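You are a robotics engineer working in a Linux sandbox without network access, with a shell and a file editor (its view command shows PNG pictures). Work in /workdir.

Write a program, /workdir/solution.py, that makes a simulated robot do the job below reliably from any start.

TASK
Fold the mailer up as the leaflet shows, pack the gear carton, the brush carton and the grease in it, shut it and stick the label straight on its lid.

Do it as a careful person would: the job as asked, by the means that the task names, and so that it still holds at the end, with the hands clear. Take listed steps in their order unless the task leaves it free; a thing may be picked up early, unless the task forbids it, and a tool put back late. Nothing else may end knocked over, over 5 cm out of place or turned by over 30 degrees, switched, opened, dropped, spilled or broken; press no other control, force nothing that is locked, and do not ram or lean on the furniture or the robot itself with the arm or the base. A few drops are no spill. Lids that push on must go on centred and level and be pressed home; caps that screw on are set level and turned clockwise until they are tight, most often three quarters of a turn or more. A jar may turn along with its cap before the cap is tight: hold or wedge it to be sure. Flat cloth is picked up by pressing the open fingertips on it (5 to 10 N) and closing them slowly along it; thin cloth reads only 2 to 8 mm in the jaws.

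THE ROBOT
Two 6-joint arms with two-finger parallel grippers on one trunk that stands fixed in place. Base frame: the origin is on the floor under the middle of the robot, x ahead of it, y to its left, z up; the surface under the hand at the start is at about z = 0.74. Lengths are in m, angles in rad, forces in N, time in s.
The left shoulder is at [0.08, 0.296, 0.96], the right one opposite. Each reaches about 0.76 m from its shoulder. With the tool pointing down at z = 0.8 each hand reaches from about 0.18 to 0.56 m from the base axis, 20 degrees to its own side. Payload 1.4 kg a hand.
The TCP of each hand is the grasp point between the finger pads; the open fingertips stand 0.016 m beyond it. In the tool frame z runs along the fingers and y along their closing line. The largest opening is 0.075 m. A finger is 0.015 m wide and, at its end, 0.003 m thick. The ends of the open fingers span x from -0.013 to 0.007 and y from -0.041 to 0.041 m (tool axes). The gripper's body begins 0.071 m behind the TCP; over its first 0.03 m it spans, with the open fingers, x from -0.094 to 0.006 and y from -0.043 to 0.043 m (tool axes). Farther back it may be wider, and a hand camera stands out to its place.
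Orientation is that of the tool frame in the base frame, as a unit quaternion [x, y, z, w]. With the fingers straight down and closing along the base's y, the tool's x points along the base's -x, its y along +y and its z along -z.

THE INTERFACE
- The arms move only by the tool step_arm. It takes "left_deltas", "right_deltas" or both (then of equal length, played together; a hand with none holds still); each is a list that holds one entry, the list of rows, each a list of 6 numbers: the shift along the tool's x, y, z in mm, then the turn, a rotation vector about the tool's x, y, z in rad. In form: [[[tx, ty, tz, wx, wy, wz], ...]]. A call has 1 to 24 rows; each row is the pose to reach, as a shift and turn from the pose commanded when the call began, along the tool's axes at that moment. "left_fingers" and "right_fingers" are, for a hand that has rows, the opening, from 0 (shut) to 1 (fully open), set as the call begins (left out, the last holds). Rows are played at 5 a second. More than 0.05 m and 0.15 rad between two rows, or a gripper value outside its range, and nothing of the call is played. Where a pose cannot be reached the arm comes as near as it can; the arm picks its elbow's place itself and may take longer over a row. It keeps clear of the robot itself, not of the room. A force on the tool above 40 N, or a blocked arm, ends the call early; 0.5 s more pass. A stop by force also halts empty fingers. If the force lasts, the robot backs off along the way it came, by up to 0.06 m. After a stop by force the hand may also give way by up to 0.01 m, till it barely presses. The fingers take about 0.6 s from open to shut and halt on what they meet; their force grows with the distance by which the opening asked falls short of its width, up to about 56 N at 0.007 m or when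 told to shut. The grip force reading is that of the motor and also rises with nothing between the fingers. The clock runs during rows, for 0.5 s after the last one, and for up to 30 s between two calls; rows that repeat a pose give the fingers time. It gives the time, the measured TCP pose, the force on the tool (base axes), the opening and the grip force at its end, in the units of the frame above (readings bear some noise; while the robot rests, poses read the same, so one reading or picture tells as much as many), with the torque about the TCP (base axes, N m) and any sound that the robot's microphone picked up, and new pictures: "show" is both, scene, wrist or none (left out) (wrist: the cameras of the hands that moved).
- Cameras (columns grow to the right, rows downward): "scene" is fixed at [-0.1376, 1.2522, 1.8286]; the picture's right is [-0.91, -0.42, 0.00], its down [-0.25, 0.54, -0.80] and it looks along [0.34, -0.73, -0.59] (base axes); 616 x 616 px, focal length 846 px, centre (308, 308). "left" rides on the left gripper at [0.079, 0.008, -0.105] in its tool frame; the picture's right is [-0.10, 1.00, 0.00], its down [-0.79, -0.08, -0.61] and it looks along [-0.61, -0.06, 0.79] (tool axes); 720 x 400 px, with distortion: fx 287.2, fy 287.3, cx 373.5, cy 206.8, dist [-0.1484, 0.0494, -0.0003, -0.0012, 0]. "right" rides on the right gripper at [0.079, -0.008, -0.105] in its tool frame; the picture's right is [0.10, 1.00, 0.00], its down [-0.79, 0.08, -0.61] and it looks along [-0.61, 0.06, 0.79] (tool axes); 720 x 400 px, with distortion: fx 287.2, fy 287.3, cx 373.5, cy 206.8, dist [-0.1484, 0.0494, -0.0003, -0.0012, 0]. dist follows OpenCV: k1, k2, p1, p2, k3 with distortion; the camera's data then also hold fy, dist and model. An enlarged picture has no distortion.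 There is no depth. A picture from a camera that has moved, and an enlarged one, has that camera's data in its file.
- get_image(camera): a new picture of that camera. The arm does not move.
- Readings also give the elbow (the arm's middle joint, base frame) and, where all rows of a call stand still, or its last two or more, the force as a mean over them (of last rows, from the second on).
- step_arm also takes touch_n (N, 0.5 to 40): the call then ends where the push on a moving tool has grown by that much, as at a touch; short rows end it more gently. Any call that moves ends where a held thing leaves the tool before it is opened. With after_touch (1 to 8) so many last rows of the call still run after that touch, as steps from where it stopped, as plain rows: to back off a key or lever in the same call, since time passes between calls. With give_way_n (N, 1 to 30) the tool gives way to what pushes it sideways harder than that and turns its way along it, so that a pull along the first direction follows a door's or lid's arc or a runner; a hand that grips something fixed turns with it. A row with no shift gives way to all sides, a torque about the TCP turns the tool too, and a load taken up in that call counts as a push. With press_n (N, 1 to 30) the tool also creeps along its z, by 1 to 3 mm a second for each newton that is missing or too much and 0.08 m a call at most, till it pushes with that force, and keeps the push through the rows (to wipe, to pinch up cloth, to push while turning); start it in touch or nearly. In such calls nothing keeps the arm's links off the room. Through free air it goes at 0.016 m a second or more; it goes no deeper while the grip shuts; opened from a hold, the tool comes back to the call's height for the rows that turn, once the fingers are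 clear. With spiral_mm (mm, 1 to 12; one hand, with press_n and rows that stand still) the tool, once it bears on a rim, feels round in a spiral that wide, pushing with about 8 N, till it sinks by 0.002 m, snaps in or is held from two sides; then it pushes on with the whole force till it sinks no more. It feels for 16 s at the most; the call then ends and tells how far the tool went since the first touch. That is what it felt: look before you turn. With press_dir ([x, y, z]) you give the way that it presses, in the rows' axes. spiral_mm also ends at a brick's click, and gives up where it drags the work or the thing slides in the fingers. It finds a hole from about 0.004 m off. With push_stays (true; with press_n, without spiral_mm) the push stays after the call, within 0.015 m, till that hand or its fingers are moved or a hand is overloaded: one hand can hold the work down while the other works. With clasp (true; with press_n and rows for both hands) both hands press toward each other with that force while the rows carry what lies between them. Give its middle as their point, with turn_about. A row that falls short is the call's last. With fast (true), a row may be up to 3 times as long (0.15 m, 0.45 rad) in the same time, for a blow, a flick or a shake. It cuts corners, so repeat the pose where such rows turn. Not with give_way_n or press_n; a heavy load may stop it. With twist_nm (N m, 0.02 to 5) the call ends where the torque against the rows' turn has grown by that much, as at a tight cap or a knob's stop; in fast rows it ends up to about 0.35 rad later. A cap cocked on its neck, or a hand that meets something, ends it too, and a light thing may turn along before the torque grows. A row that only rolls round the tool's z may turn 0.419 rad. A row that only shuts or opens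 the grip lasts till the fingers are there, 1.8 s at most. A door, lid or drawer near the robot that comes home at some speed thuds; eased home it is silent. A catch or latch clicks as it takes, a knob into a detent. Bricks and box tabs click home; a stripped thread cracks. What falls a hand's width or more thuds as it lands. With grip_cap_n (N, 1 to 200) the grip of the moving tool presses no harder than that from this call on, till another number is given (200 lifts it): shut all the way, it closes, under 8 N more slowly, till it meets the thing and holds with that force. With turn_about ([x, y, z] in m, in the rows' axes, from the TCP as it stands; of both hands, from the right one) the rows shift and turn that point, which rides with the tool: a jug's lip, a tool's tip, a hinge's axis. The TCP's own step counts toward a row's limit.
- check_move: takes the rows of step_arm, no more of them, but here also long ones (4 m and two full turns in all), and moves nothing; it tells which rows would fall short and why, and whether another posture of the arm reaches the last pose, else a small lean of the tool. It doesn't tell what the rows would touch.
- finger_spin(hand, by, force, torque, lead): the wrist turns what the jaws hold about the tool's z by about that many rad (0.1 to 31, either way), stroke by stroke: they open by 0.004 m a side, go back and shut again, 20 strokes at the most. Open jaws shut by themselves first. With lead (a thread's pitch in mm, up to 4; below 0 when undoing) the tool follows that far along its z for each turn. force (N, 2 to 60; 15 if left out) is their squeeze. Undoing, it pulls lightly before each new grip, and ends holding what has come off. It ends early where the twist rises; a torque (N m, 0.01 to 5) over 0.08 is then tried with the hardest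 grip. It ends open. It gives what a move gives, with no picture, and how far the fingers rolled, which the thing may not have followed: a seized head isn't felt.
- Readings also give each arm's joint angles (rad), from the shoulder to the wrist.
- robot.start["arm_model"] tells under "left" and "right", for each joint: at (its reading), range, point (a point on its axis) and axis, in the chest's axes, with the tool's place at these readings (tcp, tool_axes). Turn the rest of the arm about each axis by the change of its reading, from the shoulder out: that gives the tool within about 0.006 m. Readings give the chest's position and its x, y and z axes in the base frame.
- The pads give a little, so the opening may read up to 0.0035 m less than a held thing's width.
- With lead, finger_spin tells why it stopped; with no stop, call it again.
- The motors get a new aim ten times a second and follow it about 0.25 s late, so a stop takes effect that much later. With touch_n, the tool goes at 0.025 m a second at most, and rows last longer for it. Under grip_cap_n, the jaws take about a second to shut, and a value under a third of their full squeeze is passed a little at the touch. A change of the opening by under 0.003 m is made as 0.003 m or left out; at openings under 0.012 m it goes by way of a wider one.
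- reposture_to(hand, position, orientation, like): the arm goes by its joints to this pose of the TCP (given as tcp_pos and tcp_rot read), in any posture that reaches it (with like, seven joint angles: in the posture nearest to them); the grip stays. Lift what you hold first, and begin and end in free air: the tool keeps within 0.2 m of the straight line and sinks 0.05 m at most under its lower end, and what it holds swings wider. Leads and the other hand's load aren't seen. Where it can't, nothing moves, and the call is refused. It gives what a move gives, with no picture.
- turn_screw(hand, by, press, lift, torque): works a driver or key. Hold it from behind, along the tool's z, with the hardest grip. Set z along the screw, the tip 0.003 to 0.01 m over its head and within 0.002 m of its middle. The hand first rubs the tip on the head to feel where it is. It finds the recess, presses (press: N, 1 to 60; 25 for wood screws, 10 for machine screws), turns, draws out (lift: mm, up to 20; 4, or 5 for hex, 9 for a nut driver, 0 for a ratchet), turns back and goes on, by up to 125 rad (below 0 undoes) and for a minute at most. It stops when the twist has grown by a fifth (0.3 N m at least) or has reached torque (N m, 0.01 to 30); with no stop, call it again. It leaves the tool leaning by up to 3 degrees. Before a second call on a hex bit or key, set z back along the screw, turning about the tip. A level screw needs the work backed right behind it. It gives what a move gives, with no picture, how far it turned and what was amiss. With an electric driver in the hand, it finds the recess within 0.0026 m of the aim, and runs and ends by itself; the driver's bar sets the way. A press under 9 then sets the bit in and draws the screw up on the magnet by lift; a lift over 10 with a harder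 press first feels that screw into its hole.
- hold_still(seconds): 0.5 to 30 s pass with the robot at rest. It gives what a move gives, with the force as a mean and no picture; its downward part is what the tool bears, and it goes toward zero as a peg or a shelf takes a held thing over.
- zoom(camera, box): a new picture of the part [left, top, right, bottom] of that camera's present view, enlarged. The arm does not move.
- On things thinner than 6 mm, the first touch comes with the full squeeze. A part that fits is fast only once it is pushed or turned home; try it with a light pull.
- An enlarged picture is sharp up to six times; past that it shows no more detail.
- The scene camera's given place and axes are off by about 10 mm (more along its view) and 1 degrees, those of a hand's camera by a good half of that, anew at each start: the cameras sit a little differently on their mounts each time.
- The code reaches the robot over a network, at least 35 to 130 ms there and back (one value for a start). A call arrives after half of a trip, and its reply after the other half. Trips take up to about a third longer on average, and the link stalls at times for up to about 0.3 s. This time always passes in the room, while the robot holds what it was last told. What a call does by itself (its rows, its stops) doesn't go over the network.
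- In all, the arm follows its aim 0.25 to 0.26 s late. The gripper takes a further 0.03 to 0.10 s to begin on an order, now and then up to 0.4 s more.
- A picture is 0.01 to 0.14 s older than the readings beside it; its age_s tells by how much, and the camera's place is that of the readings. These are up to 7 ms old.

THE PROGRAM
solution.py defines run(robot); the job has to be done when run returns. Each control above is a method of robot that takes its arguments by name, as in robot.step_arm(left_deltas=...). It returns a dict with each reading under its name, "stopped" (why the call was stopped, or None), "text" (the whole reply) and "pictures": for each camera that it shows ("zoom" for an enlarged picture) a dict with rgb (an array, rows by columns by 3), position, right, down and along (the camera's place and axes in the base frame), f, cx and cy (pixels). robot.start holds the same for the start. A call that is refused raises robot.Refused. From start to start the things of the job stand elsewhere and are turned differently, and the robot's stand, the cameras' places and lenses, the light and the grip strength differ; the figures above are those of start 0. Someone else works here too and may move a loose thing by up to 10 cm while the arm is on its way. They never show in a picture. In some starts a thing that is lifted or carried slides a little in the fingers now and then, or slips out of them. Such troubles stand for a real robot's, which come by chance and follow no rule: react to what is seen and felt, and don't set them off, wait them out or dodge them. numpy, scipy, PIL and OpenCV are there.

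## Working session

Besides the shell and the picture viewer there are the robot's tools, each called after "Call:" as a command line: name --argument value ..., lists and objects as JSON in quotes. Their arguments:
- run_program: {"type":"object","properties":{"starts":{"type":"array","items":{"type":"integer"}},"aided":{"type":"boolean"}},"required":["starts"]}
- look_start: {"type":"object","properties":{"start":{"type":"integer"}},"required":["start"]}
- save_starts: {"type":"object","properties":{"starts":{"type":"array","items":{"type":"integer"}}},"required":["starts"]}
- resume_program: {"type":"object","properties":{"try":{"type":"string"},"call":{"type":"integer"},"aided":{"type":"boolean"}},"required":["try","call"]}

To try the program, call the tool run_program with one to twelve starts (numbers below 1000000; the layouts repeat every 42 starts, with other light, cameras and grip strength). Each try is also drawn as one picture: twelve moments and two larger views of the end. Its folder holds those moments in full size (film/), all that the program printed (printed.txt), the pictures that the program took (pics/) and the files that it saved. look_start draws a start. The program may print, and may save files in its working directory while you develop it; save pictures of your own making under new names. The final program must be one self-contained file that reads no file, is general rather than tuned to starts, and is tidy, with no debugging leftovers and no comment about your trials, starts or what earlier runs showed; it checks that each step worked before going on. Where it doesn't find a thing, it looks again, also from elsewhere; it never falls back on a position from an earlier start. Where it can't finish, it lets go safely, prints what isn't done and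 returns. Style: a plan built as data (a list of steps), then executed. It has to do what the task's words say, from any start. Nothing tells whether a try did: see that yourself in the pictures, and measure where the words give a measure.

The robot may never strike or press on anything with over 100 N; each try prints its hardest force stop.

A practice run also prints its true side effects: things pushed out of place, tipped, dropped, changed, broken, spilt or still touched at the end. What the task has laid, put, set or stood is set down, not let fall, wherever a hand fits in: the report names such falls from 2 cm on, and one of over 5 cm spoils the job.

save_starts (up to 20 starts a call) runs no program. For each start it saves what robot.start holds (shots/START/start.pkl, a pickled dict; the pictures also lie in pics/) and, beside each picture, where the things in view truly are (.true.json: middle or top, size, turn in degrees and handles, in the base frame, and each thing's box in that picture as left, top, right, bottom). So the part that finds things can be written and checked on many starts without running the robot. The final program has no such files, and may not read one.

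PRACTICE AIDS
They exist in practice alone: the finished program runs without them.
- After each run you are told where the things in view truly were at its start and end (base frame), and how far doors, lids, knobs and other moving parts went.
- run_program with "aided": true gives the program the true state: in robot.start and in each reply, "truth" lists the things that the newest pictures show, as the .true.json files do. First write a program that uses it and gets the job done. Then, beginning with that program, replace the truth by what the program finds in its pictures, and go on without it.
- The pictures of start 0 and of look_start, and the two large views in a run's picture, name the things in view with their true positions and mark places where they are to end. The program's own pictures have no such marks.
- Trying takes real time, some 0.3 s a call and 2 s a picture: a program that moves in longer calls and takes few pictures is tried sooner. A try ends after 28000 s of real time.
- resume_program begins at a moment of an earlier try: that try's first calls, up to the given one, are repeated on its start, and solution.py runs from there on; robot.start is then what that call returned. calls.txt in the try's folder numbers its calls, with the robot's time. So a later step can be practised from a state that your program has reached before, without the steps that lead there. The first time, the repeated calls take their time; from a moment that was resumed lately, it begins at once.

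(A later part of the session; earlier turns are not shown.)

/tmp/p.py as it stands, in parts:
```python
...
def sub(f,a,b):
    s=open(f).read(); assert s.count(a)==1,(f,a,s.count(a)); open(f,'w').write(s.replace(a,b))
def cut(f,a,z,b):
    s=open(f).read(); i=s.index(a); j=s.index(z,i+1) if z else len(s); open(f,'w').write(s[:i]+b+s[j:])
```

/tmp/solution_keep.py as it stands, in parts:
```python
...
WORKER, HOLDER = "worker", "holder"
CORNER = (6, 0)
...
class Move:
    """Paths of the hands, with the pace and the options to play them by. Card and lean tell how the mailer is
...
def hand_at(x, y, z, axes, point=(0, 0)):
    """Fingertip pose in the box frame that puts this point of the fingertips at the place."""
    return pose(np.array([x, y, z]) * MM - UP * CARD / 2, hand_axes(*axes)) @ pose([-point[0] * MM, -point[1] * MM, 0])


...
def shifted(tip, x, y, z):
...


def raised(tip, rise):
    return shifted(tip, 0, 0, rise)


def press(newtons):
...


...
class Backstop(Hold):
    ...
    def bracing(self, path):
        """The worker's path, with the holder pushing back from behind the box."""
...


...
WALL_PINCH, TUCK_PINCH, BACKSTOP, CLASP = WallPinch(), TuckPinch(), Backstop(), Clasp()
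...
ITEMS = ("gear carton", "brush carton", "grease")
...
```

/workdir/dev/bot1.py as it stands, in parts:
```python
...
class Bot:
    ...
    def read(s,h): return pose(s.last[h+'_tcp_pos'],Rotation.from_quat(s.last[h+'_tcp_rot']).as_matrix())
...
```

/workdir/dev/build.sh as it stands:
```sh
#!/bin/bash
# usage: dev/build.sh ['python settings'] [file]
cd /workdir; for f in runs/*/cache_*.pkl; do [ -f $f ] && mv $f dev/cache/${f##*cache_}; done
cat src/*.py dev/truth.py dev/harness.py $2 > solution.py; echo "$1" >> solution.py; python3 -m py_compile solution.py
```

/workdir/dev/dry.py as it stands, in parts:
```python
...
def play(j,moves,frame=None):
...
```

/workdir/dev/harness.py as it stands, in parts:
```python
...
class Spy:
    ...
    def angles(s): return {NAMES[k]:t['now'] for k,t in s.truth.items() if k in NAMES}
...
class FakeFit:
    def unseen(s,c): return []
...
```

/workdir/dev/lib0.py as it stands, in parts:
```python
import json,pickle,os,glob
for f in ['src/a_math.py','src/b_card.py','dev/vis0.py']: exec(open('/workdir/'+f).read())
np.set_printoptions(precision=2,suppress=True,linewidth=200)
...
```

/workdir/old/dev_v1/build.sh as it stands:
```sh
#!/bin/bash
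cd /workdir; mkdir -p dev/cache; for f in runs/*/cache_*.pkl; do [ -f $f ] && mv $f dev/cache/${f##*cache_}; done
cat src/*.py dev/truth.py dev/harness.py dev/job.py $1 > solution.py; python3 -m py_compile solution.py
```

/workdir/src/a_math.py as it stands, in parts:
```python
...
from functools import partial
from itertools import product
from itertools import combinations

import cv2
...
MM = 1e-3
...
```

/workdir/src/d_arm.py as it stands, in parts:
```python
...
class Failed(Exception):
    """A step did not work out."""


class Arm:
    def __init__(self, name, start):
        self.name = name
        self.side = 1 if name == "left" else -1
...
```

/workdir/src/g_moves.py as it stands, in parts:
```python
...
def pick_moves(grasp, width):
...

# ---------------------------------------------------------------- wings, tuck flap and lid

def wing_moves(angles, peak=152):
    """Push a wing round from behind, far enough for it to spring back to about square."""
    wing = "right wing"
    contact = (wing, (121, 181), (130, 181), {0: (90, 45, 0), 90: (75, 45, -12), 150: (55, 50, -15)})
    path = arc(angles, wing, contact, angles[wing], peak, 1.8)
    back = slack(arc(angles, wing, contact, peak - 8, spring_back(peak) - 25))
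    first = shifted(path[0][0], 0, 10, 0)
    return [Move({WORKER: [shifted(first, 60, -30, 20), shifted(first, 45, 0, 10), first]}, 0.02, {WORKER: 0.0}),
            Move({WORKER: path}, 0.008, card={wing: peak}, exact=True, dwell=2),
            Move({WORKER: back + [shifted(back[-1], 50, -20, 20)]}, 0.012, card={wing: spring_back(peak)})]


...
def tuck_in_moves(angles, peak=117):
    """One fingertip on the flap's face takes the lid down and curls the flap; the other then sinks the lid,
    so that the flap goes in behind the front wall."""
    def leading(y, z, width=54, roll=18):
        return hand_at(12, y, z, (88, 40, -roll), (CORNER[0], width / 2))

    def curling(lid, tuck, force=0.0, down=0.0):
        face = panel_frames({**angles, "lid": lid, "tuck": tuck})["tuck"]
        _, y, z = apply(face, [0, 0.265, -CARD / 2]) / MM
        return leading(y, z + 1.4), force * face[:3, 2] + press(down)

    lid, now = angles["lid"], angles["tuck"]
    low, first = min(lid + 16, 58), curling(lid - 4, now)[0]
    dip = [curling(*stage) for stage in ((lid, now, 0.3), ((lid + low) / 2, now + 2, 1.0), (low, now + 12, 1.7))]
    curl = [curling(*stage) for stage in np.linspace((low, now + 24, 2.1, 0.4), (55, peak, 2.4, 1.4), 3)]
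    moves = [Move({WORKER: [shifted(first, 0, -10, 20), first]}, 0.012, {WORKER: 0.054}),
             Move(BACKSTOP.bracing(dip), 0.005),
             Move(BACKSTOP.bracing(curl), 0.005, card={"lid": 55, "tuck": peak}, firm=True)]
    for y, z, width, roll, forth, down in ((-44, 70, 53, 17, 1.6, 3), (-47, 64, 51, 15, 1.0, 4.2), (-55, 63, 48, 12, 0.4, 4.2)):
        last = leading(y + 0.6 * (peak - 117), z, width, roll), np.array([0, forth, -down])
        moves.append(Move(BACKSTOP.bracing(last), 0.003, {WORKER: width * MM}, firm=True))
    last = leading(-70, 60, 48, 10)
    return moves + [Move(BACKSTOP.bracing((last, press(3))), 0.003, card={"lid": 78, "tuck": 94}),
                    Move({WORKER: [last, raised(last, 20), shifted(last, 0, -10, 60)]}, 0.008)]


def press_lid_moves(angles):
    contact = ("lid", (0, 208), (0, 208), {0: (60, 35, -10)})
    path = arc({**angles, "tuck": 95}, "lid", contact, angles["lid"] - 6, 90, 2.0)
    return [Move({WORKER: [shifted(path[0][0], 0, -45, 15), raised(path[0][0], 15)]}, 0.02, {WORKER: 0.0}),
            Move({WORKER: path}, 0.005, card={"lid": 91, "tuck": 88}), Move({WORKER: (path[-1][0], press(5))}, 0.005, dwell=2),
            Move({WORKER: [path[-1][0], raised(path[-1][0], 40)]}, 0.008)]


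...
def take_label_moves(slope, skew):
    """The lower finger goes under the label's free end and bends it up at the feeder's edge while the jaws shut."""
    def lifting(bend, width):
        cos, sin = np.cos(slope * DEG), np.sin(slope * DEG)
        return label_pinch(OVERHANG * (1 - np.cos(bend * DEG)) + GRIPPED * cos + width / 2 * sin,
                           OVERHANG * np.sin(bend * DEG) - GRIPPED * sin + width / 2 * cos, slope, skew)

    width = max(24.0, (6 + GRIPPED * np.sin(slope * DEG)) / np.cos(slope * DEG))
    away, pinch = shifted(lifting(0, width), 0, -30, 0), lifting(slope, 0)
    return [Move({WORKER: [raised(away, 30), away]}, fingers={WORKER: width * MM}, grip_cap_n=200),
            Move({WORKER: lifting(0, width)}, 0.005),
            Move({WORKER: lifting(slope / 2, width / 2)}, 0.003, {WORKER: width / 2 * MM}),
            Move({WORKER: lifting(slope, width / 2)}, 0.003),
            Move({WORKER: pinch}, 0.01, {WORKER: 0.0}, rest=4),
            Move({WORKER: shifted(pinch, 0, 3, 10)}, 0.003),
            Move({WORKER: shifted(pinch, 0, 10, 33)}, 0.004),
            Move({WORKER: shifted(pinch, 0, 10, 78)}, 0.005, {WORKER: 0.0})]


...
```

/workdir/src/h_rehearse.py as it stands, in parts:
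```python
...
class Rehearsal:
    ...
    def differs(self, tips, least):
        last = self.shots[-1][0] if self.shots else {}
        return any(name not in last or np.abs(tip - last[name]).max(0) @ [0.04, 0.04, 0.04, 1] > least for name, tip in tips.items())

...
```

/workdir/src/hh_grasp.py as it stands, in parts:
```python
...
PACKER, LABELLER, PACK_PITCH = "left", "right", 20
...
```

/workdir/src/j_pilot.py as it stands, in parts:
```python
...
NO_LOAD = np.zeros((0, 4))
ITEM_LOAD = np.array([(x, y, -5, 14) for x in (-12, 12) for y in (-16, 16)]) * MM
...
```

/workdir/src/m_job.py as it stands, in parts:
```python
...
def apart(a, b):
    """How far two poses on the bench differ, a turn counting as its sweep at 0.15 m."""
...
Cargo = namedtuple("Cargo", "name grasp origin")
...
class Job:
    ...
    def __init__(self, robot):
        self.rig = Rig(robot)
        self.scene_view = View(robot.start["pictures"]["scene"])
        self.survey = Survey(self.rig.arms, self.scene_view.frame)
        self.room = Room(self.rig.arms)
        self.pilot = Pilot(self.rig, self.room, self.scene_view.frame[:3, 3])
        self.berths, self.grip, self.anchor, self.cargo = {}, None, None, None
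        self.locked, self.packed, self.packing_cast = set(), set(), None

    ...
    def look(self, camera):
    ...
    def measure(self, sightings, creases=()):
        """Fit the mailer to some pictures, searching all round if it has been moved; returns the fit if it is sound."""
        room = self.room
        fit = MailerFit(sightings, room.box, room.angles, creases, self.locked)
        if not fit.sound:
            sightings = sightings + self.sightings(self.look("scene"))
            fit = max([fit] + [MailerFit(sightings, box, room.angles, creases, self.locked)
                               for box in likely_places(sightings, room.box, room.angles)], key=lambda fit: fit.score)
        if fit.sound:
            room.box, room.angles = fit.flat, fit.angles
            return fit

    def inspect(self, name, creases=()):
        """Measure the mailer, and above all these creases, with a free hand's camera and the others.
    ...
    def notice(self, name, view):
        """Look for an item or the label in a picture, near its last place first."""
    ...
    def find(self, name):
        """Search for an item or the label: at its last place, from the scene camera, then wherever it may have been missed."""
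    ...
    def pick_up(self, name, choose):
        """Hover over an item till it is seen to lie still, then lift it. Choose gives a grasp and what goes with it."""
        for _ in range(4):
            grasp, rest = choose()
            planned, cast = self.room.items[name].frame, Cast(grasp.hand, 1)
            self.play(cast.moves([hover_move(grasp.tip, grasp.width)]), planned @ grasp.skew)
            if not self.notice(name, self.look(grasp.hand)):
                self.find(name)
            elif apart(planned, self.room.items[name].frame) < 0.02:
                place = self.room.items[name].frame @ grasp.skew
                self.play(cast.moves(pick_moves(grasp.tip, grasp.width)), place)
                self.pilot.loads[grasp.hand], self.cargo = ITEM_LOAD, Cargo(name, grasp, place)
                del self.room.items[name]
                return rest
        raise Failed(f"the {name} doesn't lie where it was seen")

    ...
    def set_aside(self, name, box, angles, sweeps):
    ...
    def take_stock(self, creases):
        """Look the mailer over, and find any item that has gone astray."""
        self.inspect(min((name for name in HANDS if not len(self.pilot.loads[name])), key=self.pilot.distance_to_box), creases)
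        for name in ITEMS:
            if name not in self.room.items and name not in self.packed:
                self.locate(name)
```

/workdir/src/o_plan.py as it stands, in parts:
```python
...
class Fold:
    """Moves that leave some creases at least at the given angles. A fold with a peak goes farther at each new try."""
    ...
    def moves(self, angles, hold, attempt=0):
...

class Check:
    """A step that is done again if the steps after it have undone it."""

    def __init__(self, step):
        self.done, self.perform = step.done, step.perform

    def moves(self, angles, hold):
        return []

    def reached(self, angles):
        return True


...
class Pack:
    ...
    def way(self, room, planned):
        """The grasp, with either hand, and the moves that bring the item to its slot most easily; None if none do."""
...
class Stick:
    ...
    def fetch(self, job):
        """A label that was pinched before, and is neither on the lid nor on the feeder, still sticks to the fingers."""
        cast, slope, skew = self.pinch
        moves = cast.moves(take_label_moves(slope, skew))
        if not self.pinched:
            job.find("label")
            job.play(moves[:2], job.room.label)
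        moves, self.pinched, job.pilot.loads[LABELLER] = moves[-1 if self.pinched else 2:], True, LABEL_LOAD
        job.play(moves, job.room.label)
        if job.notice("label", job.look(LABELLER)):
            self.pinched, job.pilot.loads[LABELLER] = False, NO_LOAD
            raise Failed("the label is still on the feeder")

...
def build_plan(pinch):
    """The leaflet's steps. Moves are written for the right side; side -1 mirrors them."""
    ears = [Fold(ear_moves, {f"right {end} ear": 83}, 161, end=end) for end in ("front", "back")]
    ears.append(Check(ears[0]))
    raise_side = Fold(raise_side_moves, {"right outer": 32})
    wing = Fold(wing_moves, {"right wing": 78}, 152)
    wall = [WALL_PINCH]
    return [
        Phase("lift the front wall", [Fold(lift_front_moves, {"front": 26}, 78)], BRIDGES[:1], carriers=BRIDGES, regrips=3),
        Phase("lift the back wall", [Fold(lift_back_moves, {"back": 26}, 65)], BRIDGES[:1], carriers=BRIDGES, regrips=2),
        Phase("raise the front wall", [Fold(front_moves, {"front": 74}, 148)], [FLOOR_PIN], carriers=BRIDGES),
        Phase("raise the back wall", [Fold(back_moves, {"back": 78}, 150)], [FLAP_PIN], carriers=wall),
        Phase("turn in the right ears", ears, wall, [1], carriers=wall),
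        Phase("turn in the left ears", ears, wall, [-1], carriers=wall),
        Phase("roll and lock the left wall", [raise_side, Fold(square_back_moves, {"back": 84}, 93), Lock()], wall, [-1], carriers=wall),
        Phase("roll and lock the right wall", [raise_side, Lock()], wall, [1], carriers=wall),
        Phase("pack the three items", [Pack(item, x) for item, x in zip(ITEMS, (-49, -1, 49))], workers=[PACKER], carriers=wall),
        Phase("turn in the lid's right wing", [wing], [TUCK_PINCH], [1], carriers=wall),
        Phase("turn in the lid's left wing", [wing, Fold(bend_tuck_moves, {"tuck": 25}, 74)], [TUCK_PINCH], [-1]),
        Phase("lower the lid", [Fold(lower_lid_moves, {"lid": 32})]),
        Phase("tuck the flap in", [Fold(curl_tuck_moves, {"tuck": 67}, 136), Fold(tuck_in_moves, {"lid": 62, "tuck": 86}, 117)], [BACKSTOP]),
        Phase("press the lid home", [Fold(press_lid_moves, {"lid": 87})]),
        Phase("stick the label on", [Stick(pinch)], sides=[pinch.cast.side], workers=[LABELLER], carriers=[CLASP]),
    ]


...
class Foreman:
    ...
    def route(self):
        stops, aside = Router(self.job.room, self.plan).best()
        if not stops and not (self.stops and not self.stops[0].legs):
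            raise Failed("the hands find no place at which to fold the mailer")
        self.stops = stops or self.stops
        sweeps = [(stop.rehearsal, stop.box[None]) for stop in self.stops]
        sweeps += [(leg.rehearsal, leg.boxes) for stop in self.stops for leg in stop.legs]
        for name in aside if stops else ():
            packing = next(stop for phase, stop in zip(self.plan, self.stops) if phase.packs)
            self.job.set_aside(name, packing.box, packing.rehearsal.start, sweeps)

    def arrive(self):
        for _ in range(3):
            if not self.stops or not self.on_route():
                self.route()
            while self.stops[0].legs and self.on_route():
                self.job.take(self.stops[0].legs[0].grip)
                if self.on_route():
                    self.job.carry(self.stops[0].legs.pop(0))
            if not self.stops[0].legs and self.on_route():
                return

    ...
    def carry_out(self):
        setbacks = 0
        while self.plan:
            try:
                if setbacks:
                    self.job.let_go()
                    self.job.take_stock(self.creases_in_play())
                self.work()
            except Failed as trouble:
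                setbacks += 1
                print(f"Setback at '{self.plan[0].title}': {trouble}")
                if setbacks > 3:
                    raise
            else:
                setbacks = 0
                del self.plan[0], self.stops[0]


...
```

```bash
cd /workdir; cat > /tmp/e.py <<'EOF'
exec(open('/tmp/p.py').read())
sub('src/h_rehearse.py','[0.04, 0.04, 0.04, 1]','[0.1, 0.1, 0.1, 1]')
sub('src/a_math.py','from itertools import product\nfrom itertools import combinations\n','from itertools import combinations, product\n')
P='src/o_plan.py'; G='src/g_moves.py'; J='src/m_job.py'
sub(P,'{"right wing": 78}, 152)','{"right wing": 86}, 158)')
sub(G,'def wing_moves(angles, peak=152)','def wing_moves(angles, peak=158)')
sub(P,'{"lid": 62, "tuck": 86}, 117)','{"lid": HELD_SHUT}, 117)')
sub(P,'[Fold(press_lid_moves, {"lid": 87})]','[Press(press_lid_moves, {"lid": 87})]')
sub(P,'''class Check:
''','''class Press(Fold):
    """A fold that is made at least once, however the card looks."""

    def done(self, job, grip, attempt):
        return attempt > 0 and super().done(job, grip, attempt)


class Check:
''')
sub(G,'card={"lid": 91, "tuck": 88}), Move','card={"lid": 90, "tuck": 87}), Move')
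sub(J,'''            room.box, room.angles = fit.flat, fit.angles
''','''            room.box, room.angles = fit.flat, fit.angles
            if room.angles["lid"] >= HELD_SHUT:
                room.angles["tuck"] = 177 - room.angles["lid"]
''')
sub(G,'''# ---------------------------------------------------------------- wings, tuck flap and lid

''','''# ---------------------------------------------------------------- wings, tuck flap and lid

# The lid stays this far down only with its flap in the box, where the flap hangs behind the front wall unseen.
HELD_SHUT = 62


''')
cut(G,'    for y, z, width, roll, forth, down in ((-44, 70','def press_lid_moves','''    for y, z, width, roll, forth, down in ((-44, 70, 53, 17, 1.6, 3), (-47, 64, 51, 15, 1.0, 4.2),
                                           (-53.7, 63.6, 57, 10, 0.5, 4.4), (-67, 62.5, 70, 7, 0.2, 4.6)):
        last = leading(y + 0.6 * (peak - 117), z, width, roll)
        moves.append(Move(BACKSTOP.bracing((last, np.array([0, forth, -down]))), 0.003, {WORKER: width * MM}, firm=True, rest=2))
    return moves + [Move(BACKSTOP.bracing(last), 0.003, card={"lid": 78, "tuck": 99}),
                    Move({WORKER: [raised(last, 20), shifted(last, 0, -10, 60)]}, 0.008)]


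''')
sub(G,'''    so that the flap goes in behind the front wall."""''','''    so that the flap goes in behind the front wall, while the jaws open to take the first out of its way."""''')
sub(G,'''    away, pinch = shifted(lifting(0, width), 0, -30, 0), lifting(slope, 0)
    return [Move({WORKER: [raised(away, 30), away]}, fingers={WORKER: width * MM}, grip_cap_n=200),
            Move({WORKER: lifting(0, width)}, 0.005),
            Move({WORKER: lifting(slope / 2, width / 2)}, 0.003, {WORKER: width / 2 * MM}),
            Move({WORKER: lifting(slope, width / 2)}, 0.003),
''','''    away, pinch = shifted(lifting(0, width), 0, -30, 0), lifting(slope, 0)
    stages = np.linspace((0, width), (slope / 2, 12), int(np.ceil((width - 12) / 8)) + 1)[1:]
    return [Move({WORKER: [raised(away, 30), away]}, fingers={WORKER: width * MM}, grip_cap_n=200),
            Move({WORKER: lifting(0, width)}, 0.005),
            *(Move({WORKER: lifting(bend, opening)}, 0.003, {WORKER: opening * MM}) for bend, opening in stages),
            Move({WORKER: lifting(slope, 12)}, 0.003),
''')
sub(P,'''        if job.notice("label", job.look(LABELLER)):
            self.pinched, job.pilot.loads[LABELLER] = False, NO_LOAD
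            raise''','''        label, feeder = job.room.label, job.room.feeder
        if job.notice("label", job.look(LABELLER)):
            self.pinched, job.pilot.loads[LABELLER], job.room.feeder = False, NO_LOAD, feeder
            if apart(label, job.room.label) > 0.015:
                raise Hopeless("the label has slid out of place on the feeder")
            raise''')
sub('src/d_arm.py','''    """A step did not work out."""
''','''    """A step did not work out."""


class Hopeless(Failed):
    """A step did not work out, and another try would do no good."""
''')
sub(P,'if setbacks > 3:','if setbacks > 3 or isinstance(trouble, Hopeless):')
cut(P,'        self.stops = stops or self.stops\n','    def arrive','''        if stops:
            sweeps = [(stop.rehearsal, stop.box[None]) for stop in stops]
            sweeps += [(leg.rehearsal, leg.boxes) for stop in stops for leg in stop.legs]
            for name in aside:
                self.stops, packing = [], next(stop for phase, stop in zip(self.plan, stops) if phase.packs)
                self.job.set_aside(name, packing.box, packing.rehearsal.start, sweeps)
            self.stops = stops

''')
sub(J,'self.berths, self.grip, self.anchor, self.cargo = {}, None, None, None','self.berths, self.grip, self.anchor, self.cargo, self.fumbled = {}, None, None, None, None')
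sub(J,'''                place = self.room.items[name].frame @ grasp.skew
                self.play(cast.moves(pick_moves(grasp.tip, grasp.width)), place)
                self.pilot.loads[grasp.hand], self.cargo = ITEM_LOAD, Cargo(name, grasp, place)
''','''                place, self.fumbled = self.room.items[name].frame @ grasp.skew, name
                self.play(cast.moves(pick_moves(grasp.tip, grasp.width)), place)
                self.pilot.loads[grasp.hand], self.cargo, self.fumbled = ITEM_LOAD, Cargo(name, grasp, place), None
''')
sub(J,'''        for name in ITEMS:
            if name not in self.room.items and name not in self.packed:
''','''        if self.fumbled:
            self.find(self.fumbled)
            self.fumbled = None
        for name in ITEMS:
            if name not in self.room.items and name not in self.packed:
''')
EOF
python3 /tmp/e.py && git diff 2>/dev/null; diff -r old/src_v7 src | head -150
(python3 dev/dry.py 2 > /tmp/d2.txt 2>&1 &  python3 dev/dry.py 15 > /tmp/d15.txt 2>&1; wait); cat /tmp/d2.txt /tmp/d15.txt; tail -n 3 /tmp/dry/2/log.txt /tmp/dry/15/log.txt; grep '^!!!!' /tmp/dry/{2,15}/log.txt
```

```text
diff -r old/src_v7/a_math.py src/a_math.py
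6,7c6
< from itertools import product
< from itertools import combinations
---
> from itertools import combinations, product
diff -r old/src_v7/d_arm.py src/d_arm.py
24a25,28
> class Hopeless(Failed):
>     """A step did not work out, and another try would do no good."""
> 
> 
diff -r old/src_v7/g_moves.py src/g_moves.py
234c234,238
< def wing_moves(angles, peak=152):
---
> # The lid stays this far down only with its flap in the box, where the flap hangs behind the front wall unseen.
> HELD_SHUT = 62
> 
> 
> def wing_moves(angles, peak=158):
290c294
<     so that the flap goes in behind the front wall."""
---
>     so that the flap goes in behind the front wall, while the jaws open to take the first out of its way."""
306,311c310,315
<     for y, z, width, roll, forth, down in ((-44, 70, 53, 17, 1.6, 3), (-47, 64, 51, 15, 1.0, 4.2), (-55, 63, 48, 12, 0.4, 4.2)):
<         last = leading(y + 0.6 * (peak - 117), z, width, roll), np.array([0, forth, -down])
<         moves.append(Move(BACKSTOP.bracing(last), 0.003, {WORKER: width * MM}, firm=True))
<     last = leading(-70, 60, 48, 10)
<     return moves + [Move(BACKSTOP.bracing((last, press(3))), 0.003, card={"lid": 78, "tuck": 94}),
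<                     Move({WORKER: [last, raised(last, 20), shifted(last, 0, -10, 60)]}, 0.008)]
---
>     for y, z, width, roll, forth, down in ((-44, 70, 53, 17, 1.6, 3), (-47, 64, 51, 15, 1.0, 4.2),
>                                            (-53.7, 63.6, 57, 10, 0.5, 4.4), (-67, 62.5, 70, 7, 0.2, 4.6)):
>         last = leading(y + 0.6 * (peak - 117), z, width, roll)
>         moves.append(Move(BACKSTOP.bracing((last, np.array([0, forth, -down]))), 0.003, {WORKER: width * MM}, firm=True, rest=2))
>     return moves + [Move(BACKSTOP.bracing(last), 0.003, card={"lid": 78, "tuck": 99}),
>                     Move({WORKER: [raised(last, 20), shifted(last, 0, -10, 60)]}, 0.008)]
318c322
<             Move({WORKER: path}, 0.005, card={"lid": 91, "tuck": 88}), Move({WORKER: (path[-1][0], press(5))}, 0.005, dwell=2),
---
>             Move({WORKER: path}, 0.005, card={"lid": 90, "tuck": 87}), Move({WORKER: (path[-1][0], press(5))}, 0.005, dwell=2),
343a348
>     stages = np.linspace((0, width), (slope / 2, 12), int(np.ceil((width - 12) / 8)) + 1)[1:]
346,347c351,352
<             Move({WORKER: lifting(slope / 2, width / 2)}, 0.003, {WORKER: width / 2 * MM}),
<             Move({WORKER: lifting(slope, width / 2)}, 0.003),
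---
>             *(Move({WORKER: lifting(bend, opening)}, 0.003, {WORKER: opening * MM}) for bend, opening in stages),
>             Move({WORKER: lifting(slope, 12)}, 0.003),
diff -r old/src_v7/h_rehearse.py src/h_rehearse.py
122c122
<         return any(name not in last or np.abs(tip - last[name]).max(0) @ [0.04, 0.04, 0.04, 1] > least for name, tip in tips.items())
---
>         return any(name not in last or np.abs(tip - last[name]).max(0) @ [0.1, 0.1, 0.1, 1] > least for name, tip in tips.items())
diff -r old/src_v7/m_job.py src/m_job.py
25c25
<         self.berths, self.grip, self.anchor, self.cargo = {}, None, None, None
---
>         self.berths, self.grip, self.anchor, self.cargo, self.fumbled = {}, None, None, None, None
71a72,73
>             if room.angles["lid"] >= HELD_SHUT:
>                 room.angles["tuck"] = 177 - room.angles["lid"]
263c265
<                 place = self.room.items[name].frame @ grasp.skew
---
>                 place, self.fumbled = self.room.items[name].frame @ grasp.skew, name
265c267
<                 self.pilot.loads[grasp.hand], self.cargo = ITEM_LOAD, Cargo(name, grasp, place)
---
>                 self.pilot.loads[grasp.hand], self.cargo, self.fumbled = ITEM_LOAD, Cargo(name, grasp, place), None
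337a340,342
>         if self.fumbled:
>             self.find(self.fumbled)
>             self.fumbled = None
diff -r old/src_v7/o_plan.py src/o_plan.py
31a32,38
> class Press(Fold):
>     """A fold that is made at least once, however the card looks."""
> 
>     def done(self, job, grip, attempt):
>         return attempt > 0 and super().done(job, grip, attempt)
> 
> 
168a176
>         label, feeder = job.room.label, job.room.feeder
170c178,180
<             self.pinched, job.pilot.loads[LABELLER] = False, NO_LOAD
---
>             self.pinched, job.pilot.loads[LABELLER], job.room.feeder = False, NO_LOAD, feeder
>             if apart(label, job.room.label) > 0.015:
>                 raise Hopeless("the label has slid out of place on the feeder")
202c212
<     wing = Fold(wing_moves, {"right wing": 78}, 152)
---
>     wing = Fold(wing_moves, {"right wing": 86}, 158)
217,218c227,228
<         Phase("tuck the flap in", [Fold(curl_tuck_moves, {"tuck": 67}, 136), Fold(tuck_in_moves, {"lid": 62, "tuck": 86}, 117)], [BACKSTOP]),
<         Phase("press the lid home", [Fold(press_lid_moves, {"lid": 87})]),
---
>         Phase("tuck the flap in", [Fold(curl_tuck_moves, {"tuck": 67}, 136), Fold(tuck_in_moves, {"lid": HELD_SHUT}, 117)], [BACKSTOP]),
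>         Phase("press the lid home", [Press(press_lid_moves, {"lid": 87})]),
255,260c265,271
<         self.stops = stops or self.stops
<         sweeps = [(stop.rehearsal, stop.box[None]) for stop in self.stops]
<         sweeps += [(leg.rehearsal, leg.boxes) for stop in self.stops for leg in stop.legs]
<         for name in aside if stops else ():
<             packing = next(stop for phase, stop in zip(self.plan, self.stops) if phase.packs)
<             self.job.set_aside(name, packing.box, packing.rehearsal.start, sweeps)
---
>         if stops:
>             sweeps = [(stop.rehearsal, stop.box[None]) for stop in stops]
>             sweeps += [(leg.rehearsal, leg.boxes) for stop in stops for leg in stop.legs]
>             for name in aside:
>                 self.stops, packing = [], next(stop for phase, stop in zip(self.plan, stops) if phase.packs)
>                 self.job.set_aside(name, packing.box, packing.rehearsal.start, sweeps)
>             self.stops = stops
300c311
<                 if setbacks > 3:
---
>                 if setbacks > 3 or isinstance(trouble, Hopeless):
==> /tmp/dry/2/log.txt <==
  do label  R-1 - try 0 513
  let go 569
## end call 570 t 1080 pics 137 cpu 77 real 77

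==> /tmp/dry/15/log.txt <==
  do label  R+1 - try 0 517
  let go 574
## end call 575 t 1124 pics 133 cpu 60 real 61
```

```bash
cd /workdir; cat dev/x_label.py; cat > dev/x_oldtuck.py <<'EOF'

_tuck_new=tuck_in_moves
def tuck_in_moves(angles, peak=117):
    moves=_tuck_new(angles,peak)
    if peak<125: return moves
    def leading(y, z, width=54, roll=18):
        return hand_at(12, y, z, (88, 40, -roll), (CORNER[0], width / 2))
    moves=moves[:5]
    last = leading(-55 + 0.6 * (peak - 117), 63, 48, 12), np.array([0, 0.4, -4.2])
    moves.append(Move(BACKSTOP.bracing(last), 0.003, {WORKER: 48 * MM}, firm=True))
    last = leading(-70, 60, 48, 10)
    return moves + [Move(BACKSTOP.bracing((last, press(3))), 0.003, card={"lid": 78, "tuck": 94}),
                    Move({WORKER: [last, raised(last, 20), shifted(last, 0, -10, 60)]}, 0.008)]
EOF
dev/build.sh "CACHE=True; SETBACKS=[3]; REAL_LIMIT=1000; SAVE=False" dev/x_label.py
```

```text
LID_TOP=pose([0,0,1.4*MM])
def _run(robot):
    job=Job(robot); get_ready(job); pinch=label_pinch_for(job.room); PHASE[0]='stick'
    if 'FORCE' in globals(): pinch=FORCE
    job.room.box=flat_pose(0.385,-0.05,-80*DEG,BENCH+CARD/2); Job.measure=lambda *a:FakeFit()
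    def lab(job,r,name,*a):
        t=SPY.now.get('label')
        if t: say('            label',off(job.room.box,job.gauge@flat_pose(*t['centre'][:2],t['yaw']*DEG)),'z',round(t['centre'][2]*1e3,1),'tilt',t.get('tilt'))
    wrap_method(Job,'verify',after=lab)
    mv=Rig.move
    s=Stick(pinch); say('## label',SPY.n)
    for k in range(2):
        try: s.perform(job,Grip(pinch.cast,None),k)
        except Failed as e: say('!!!!',e); job.let_go()
        if s.stuck: break
    lab(job,None,None)
    for h in HANDS: job.park(h)
```

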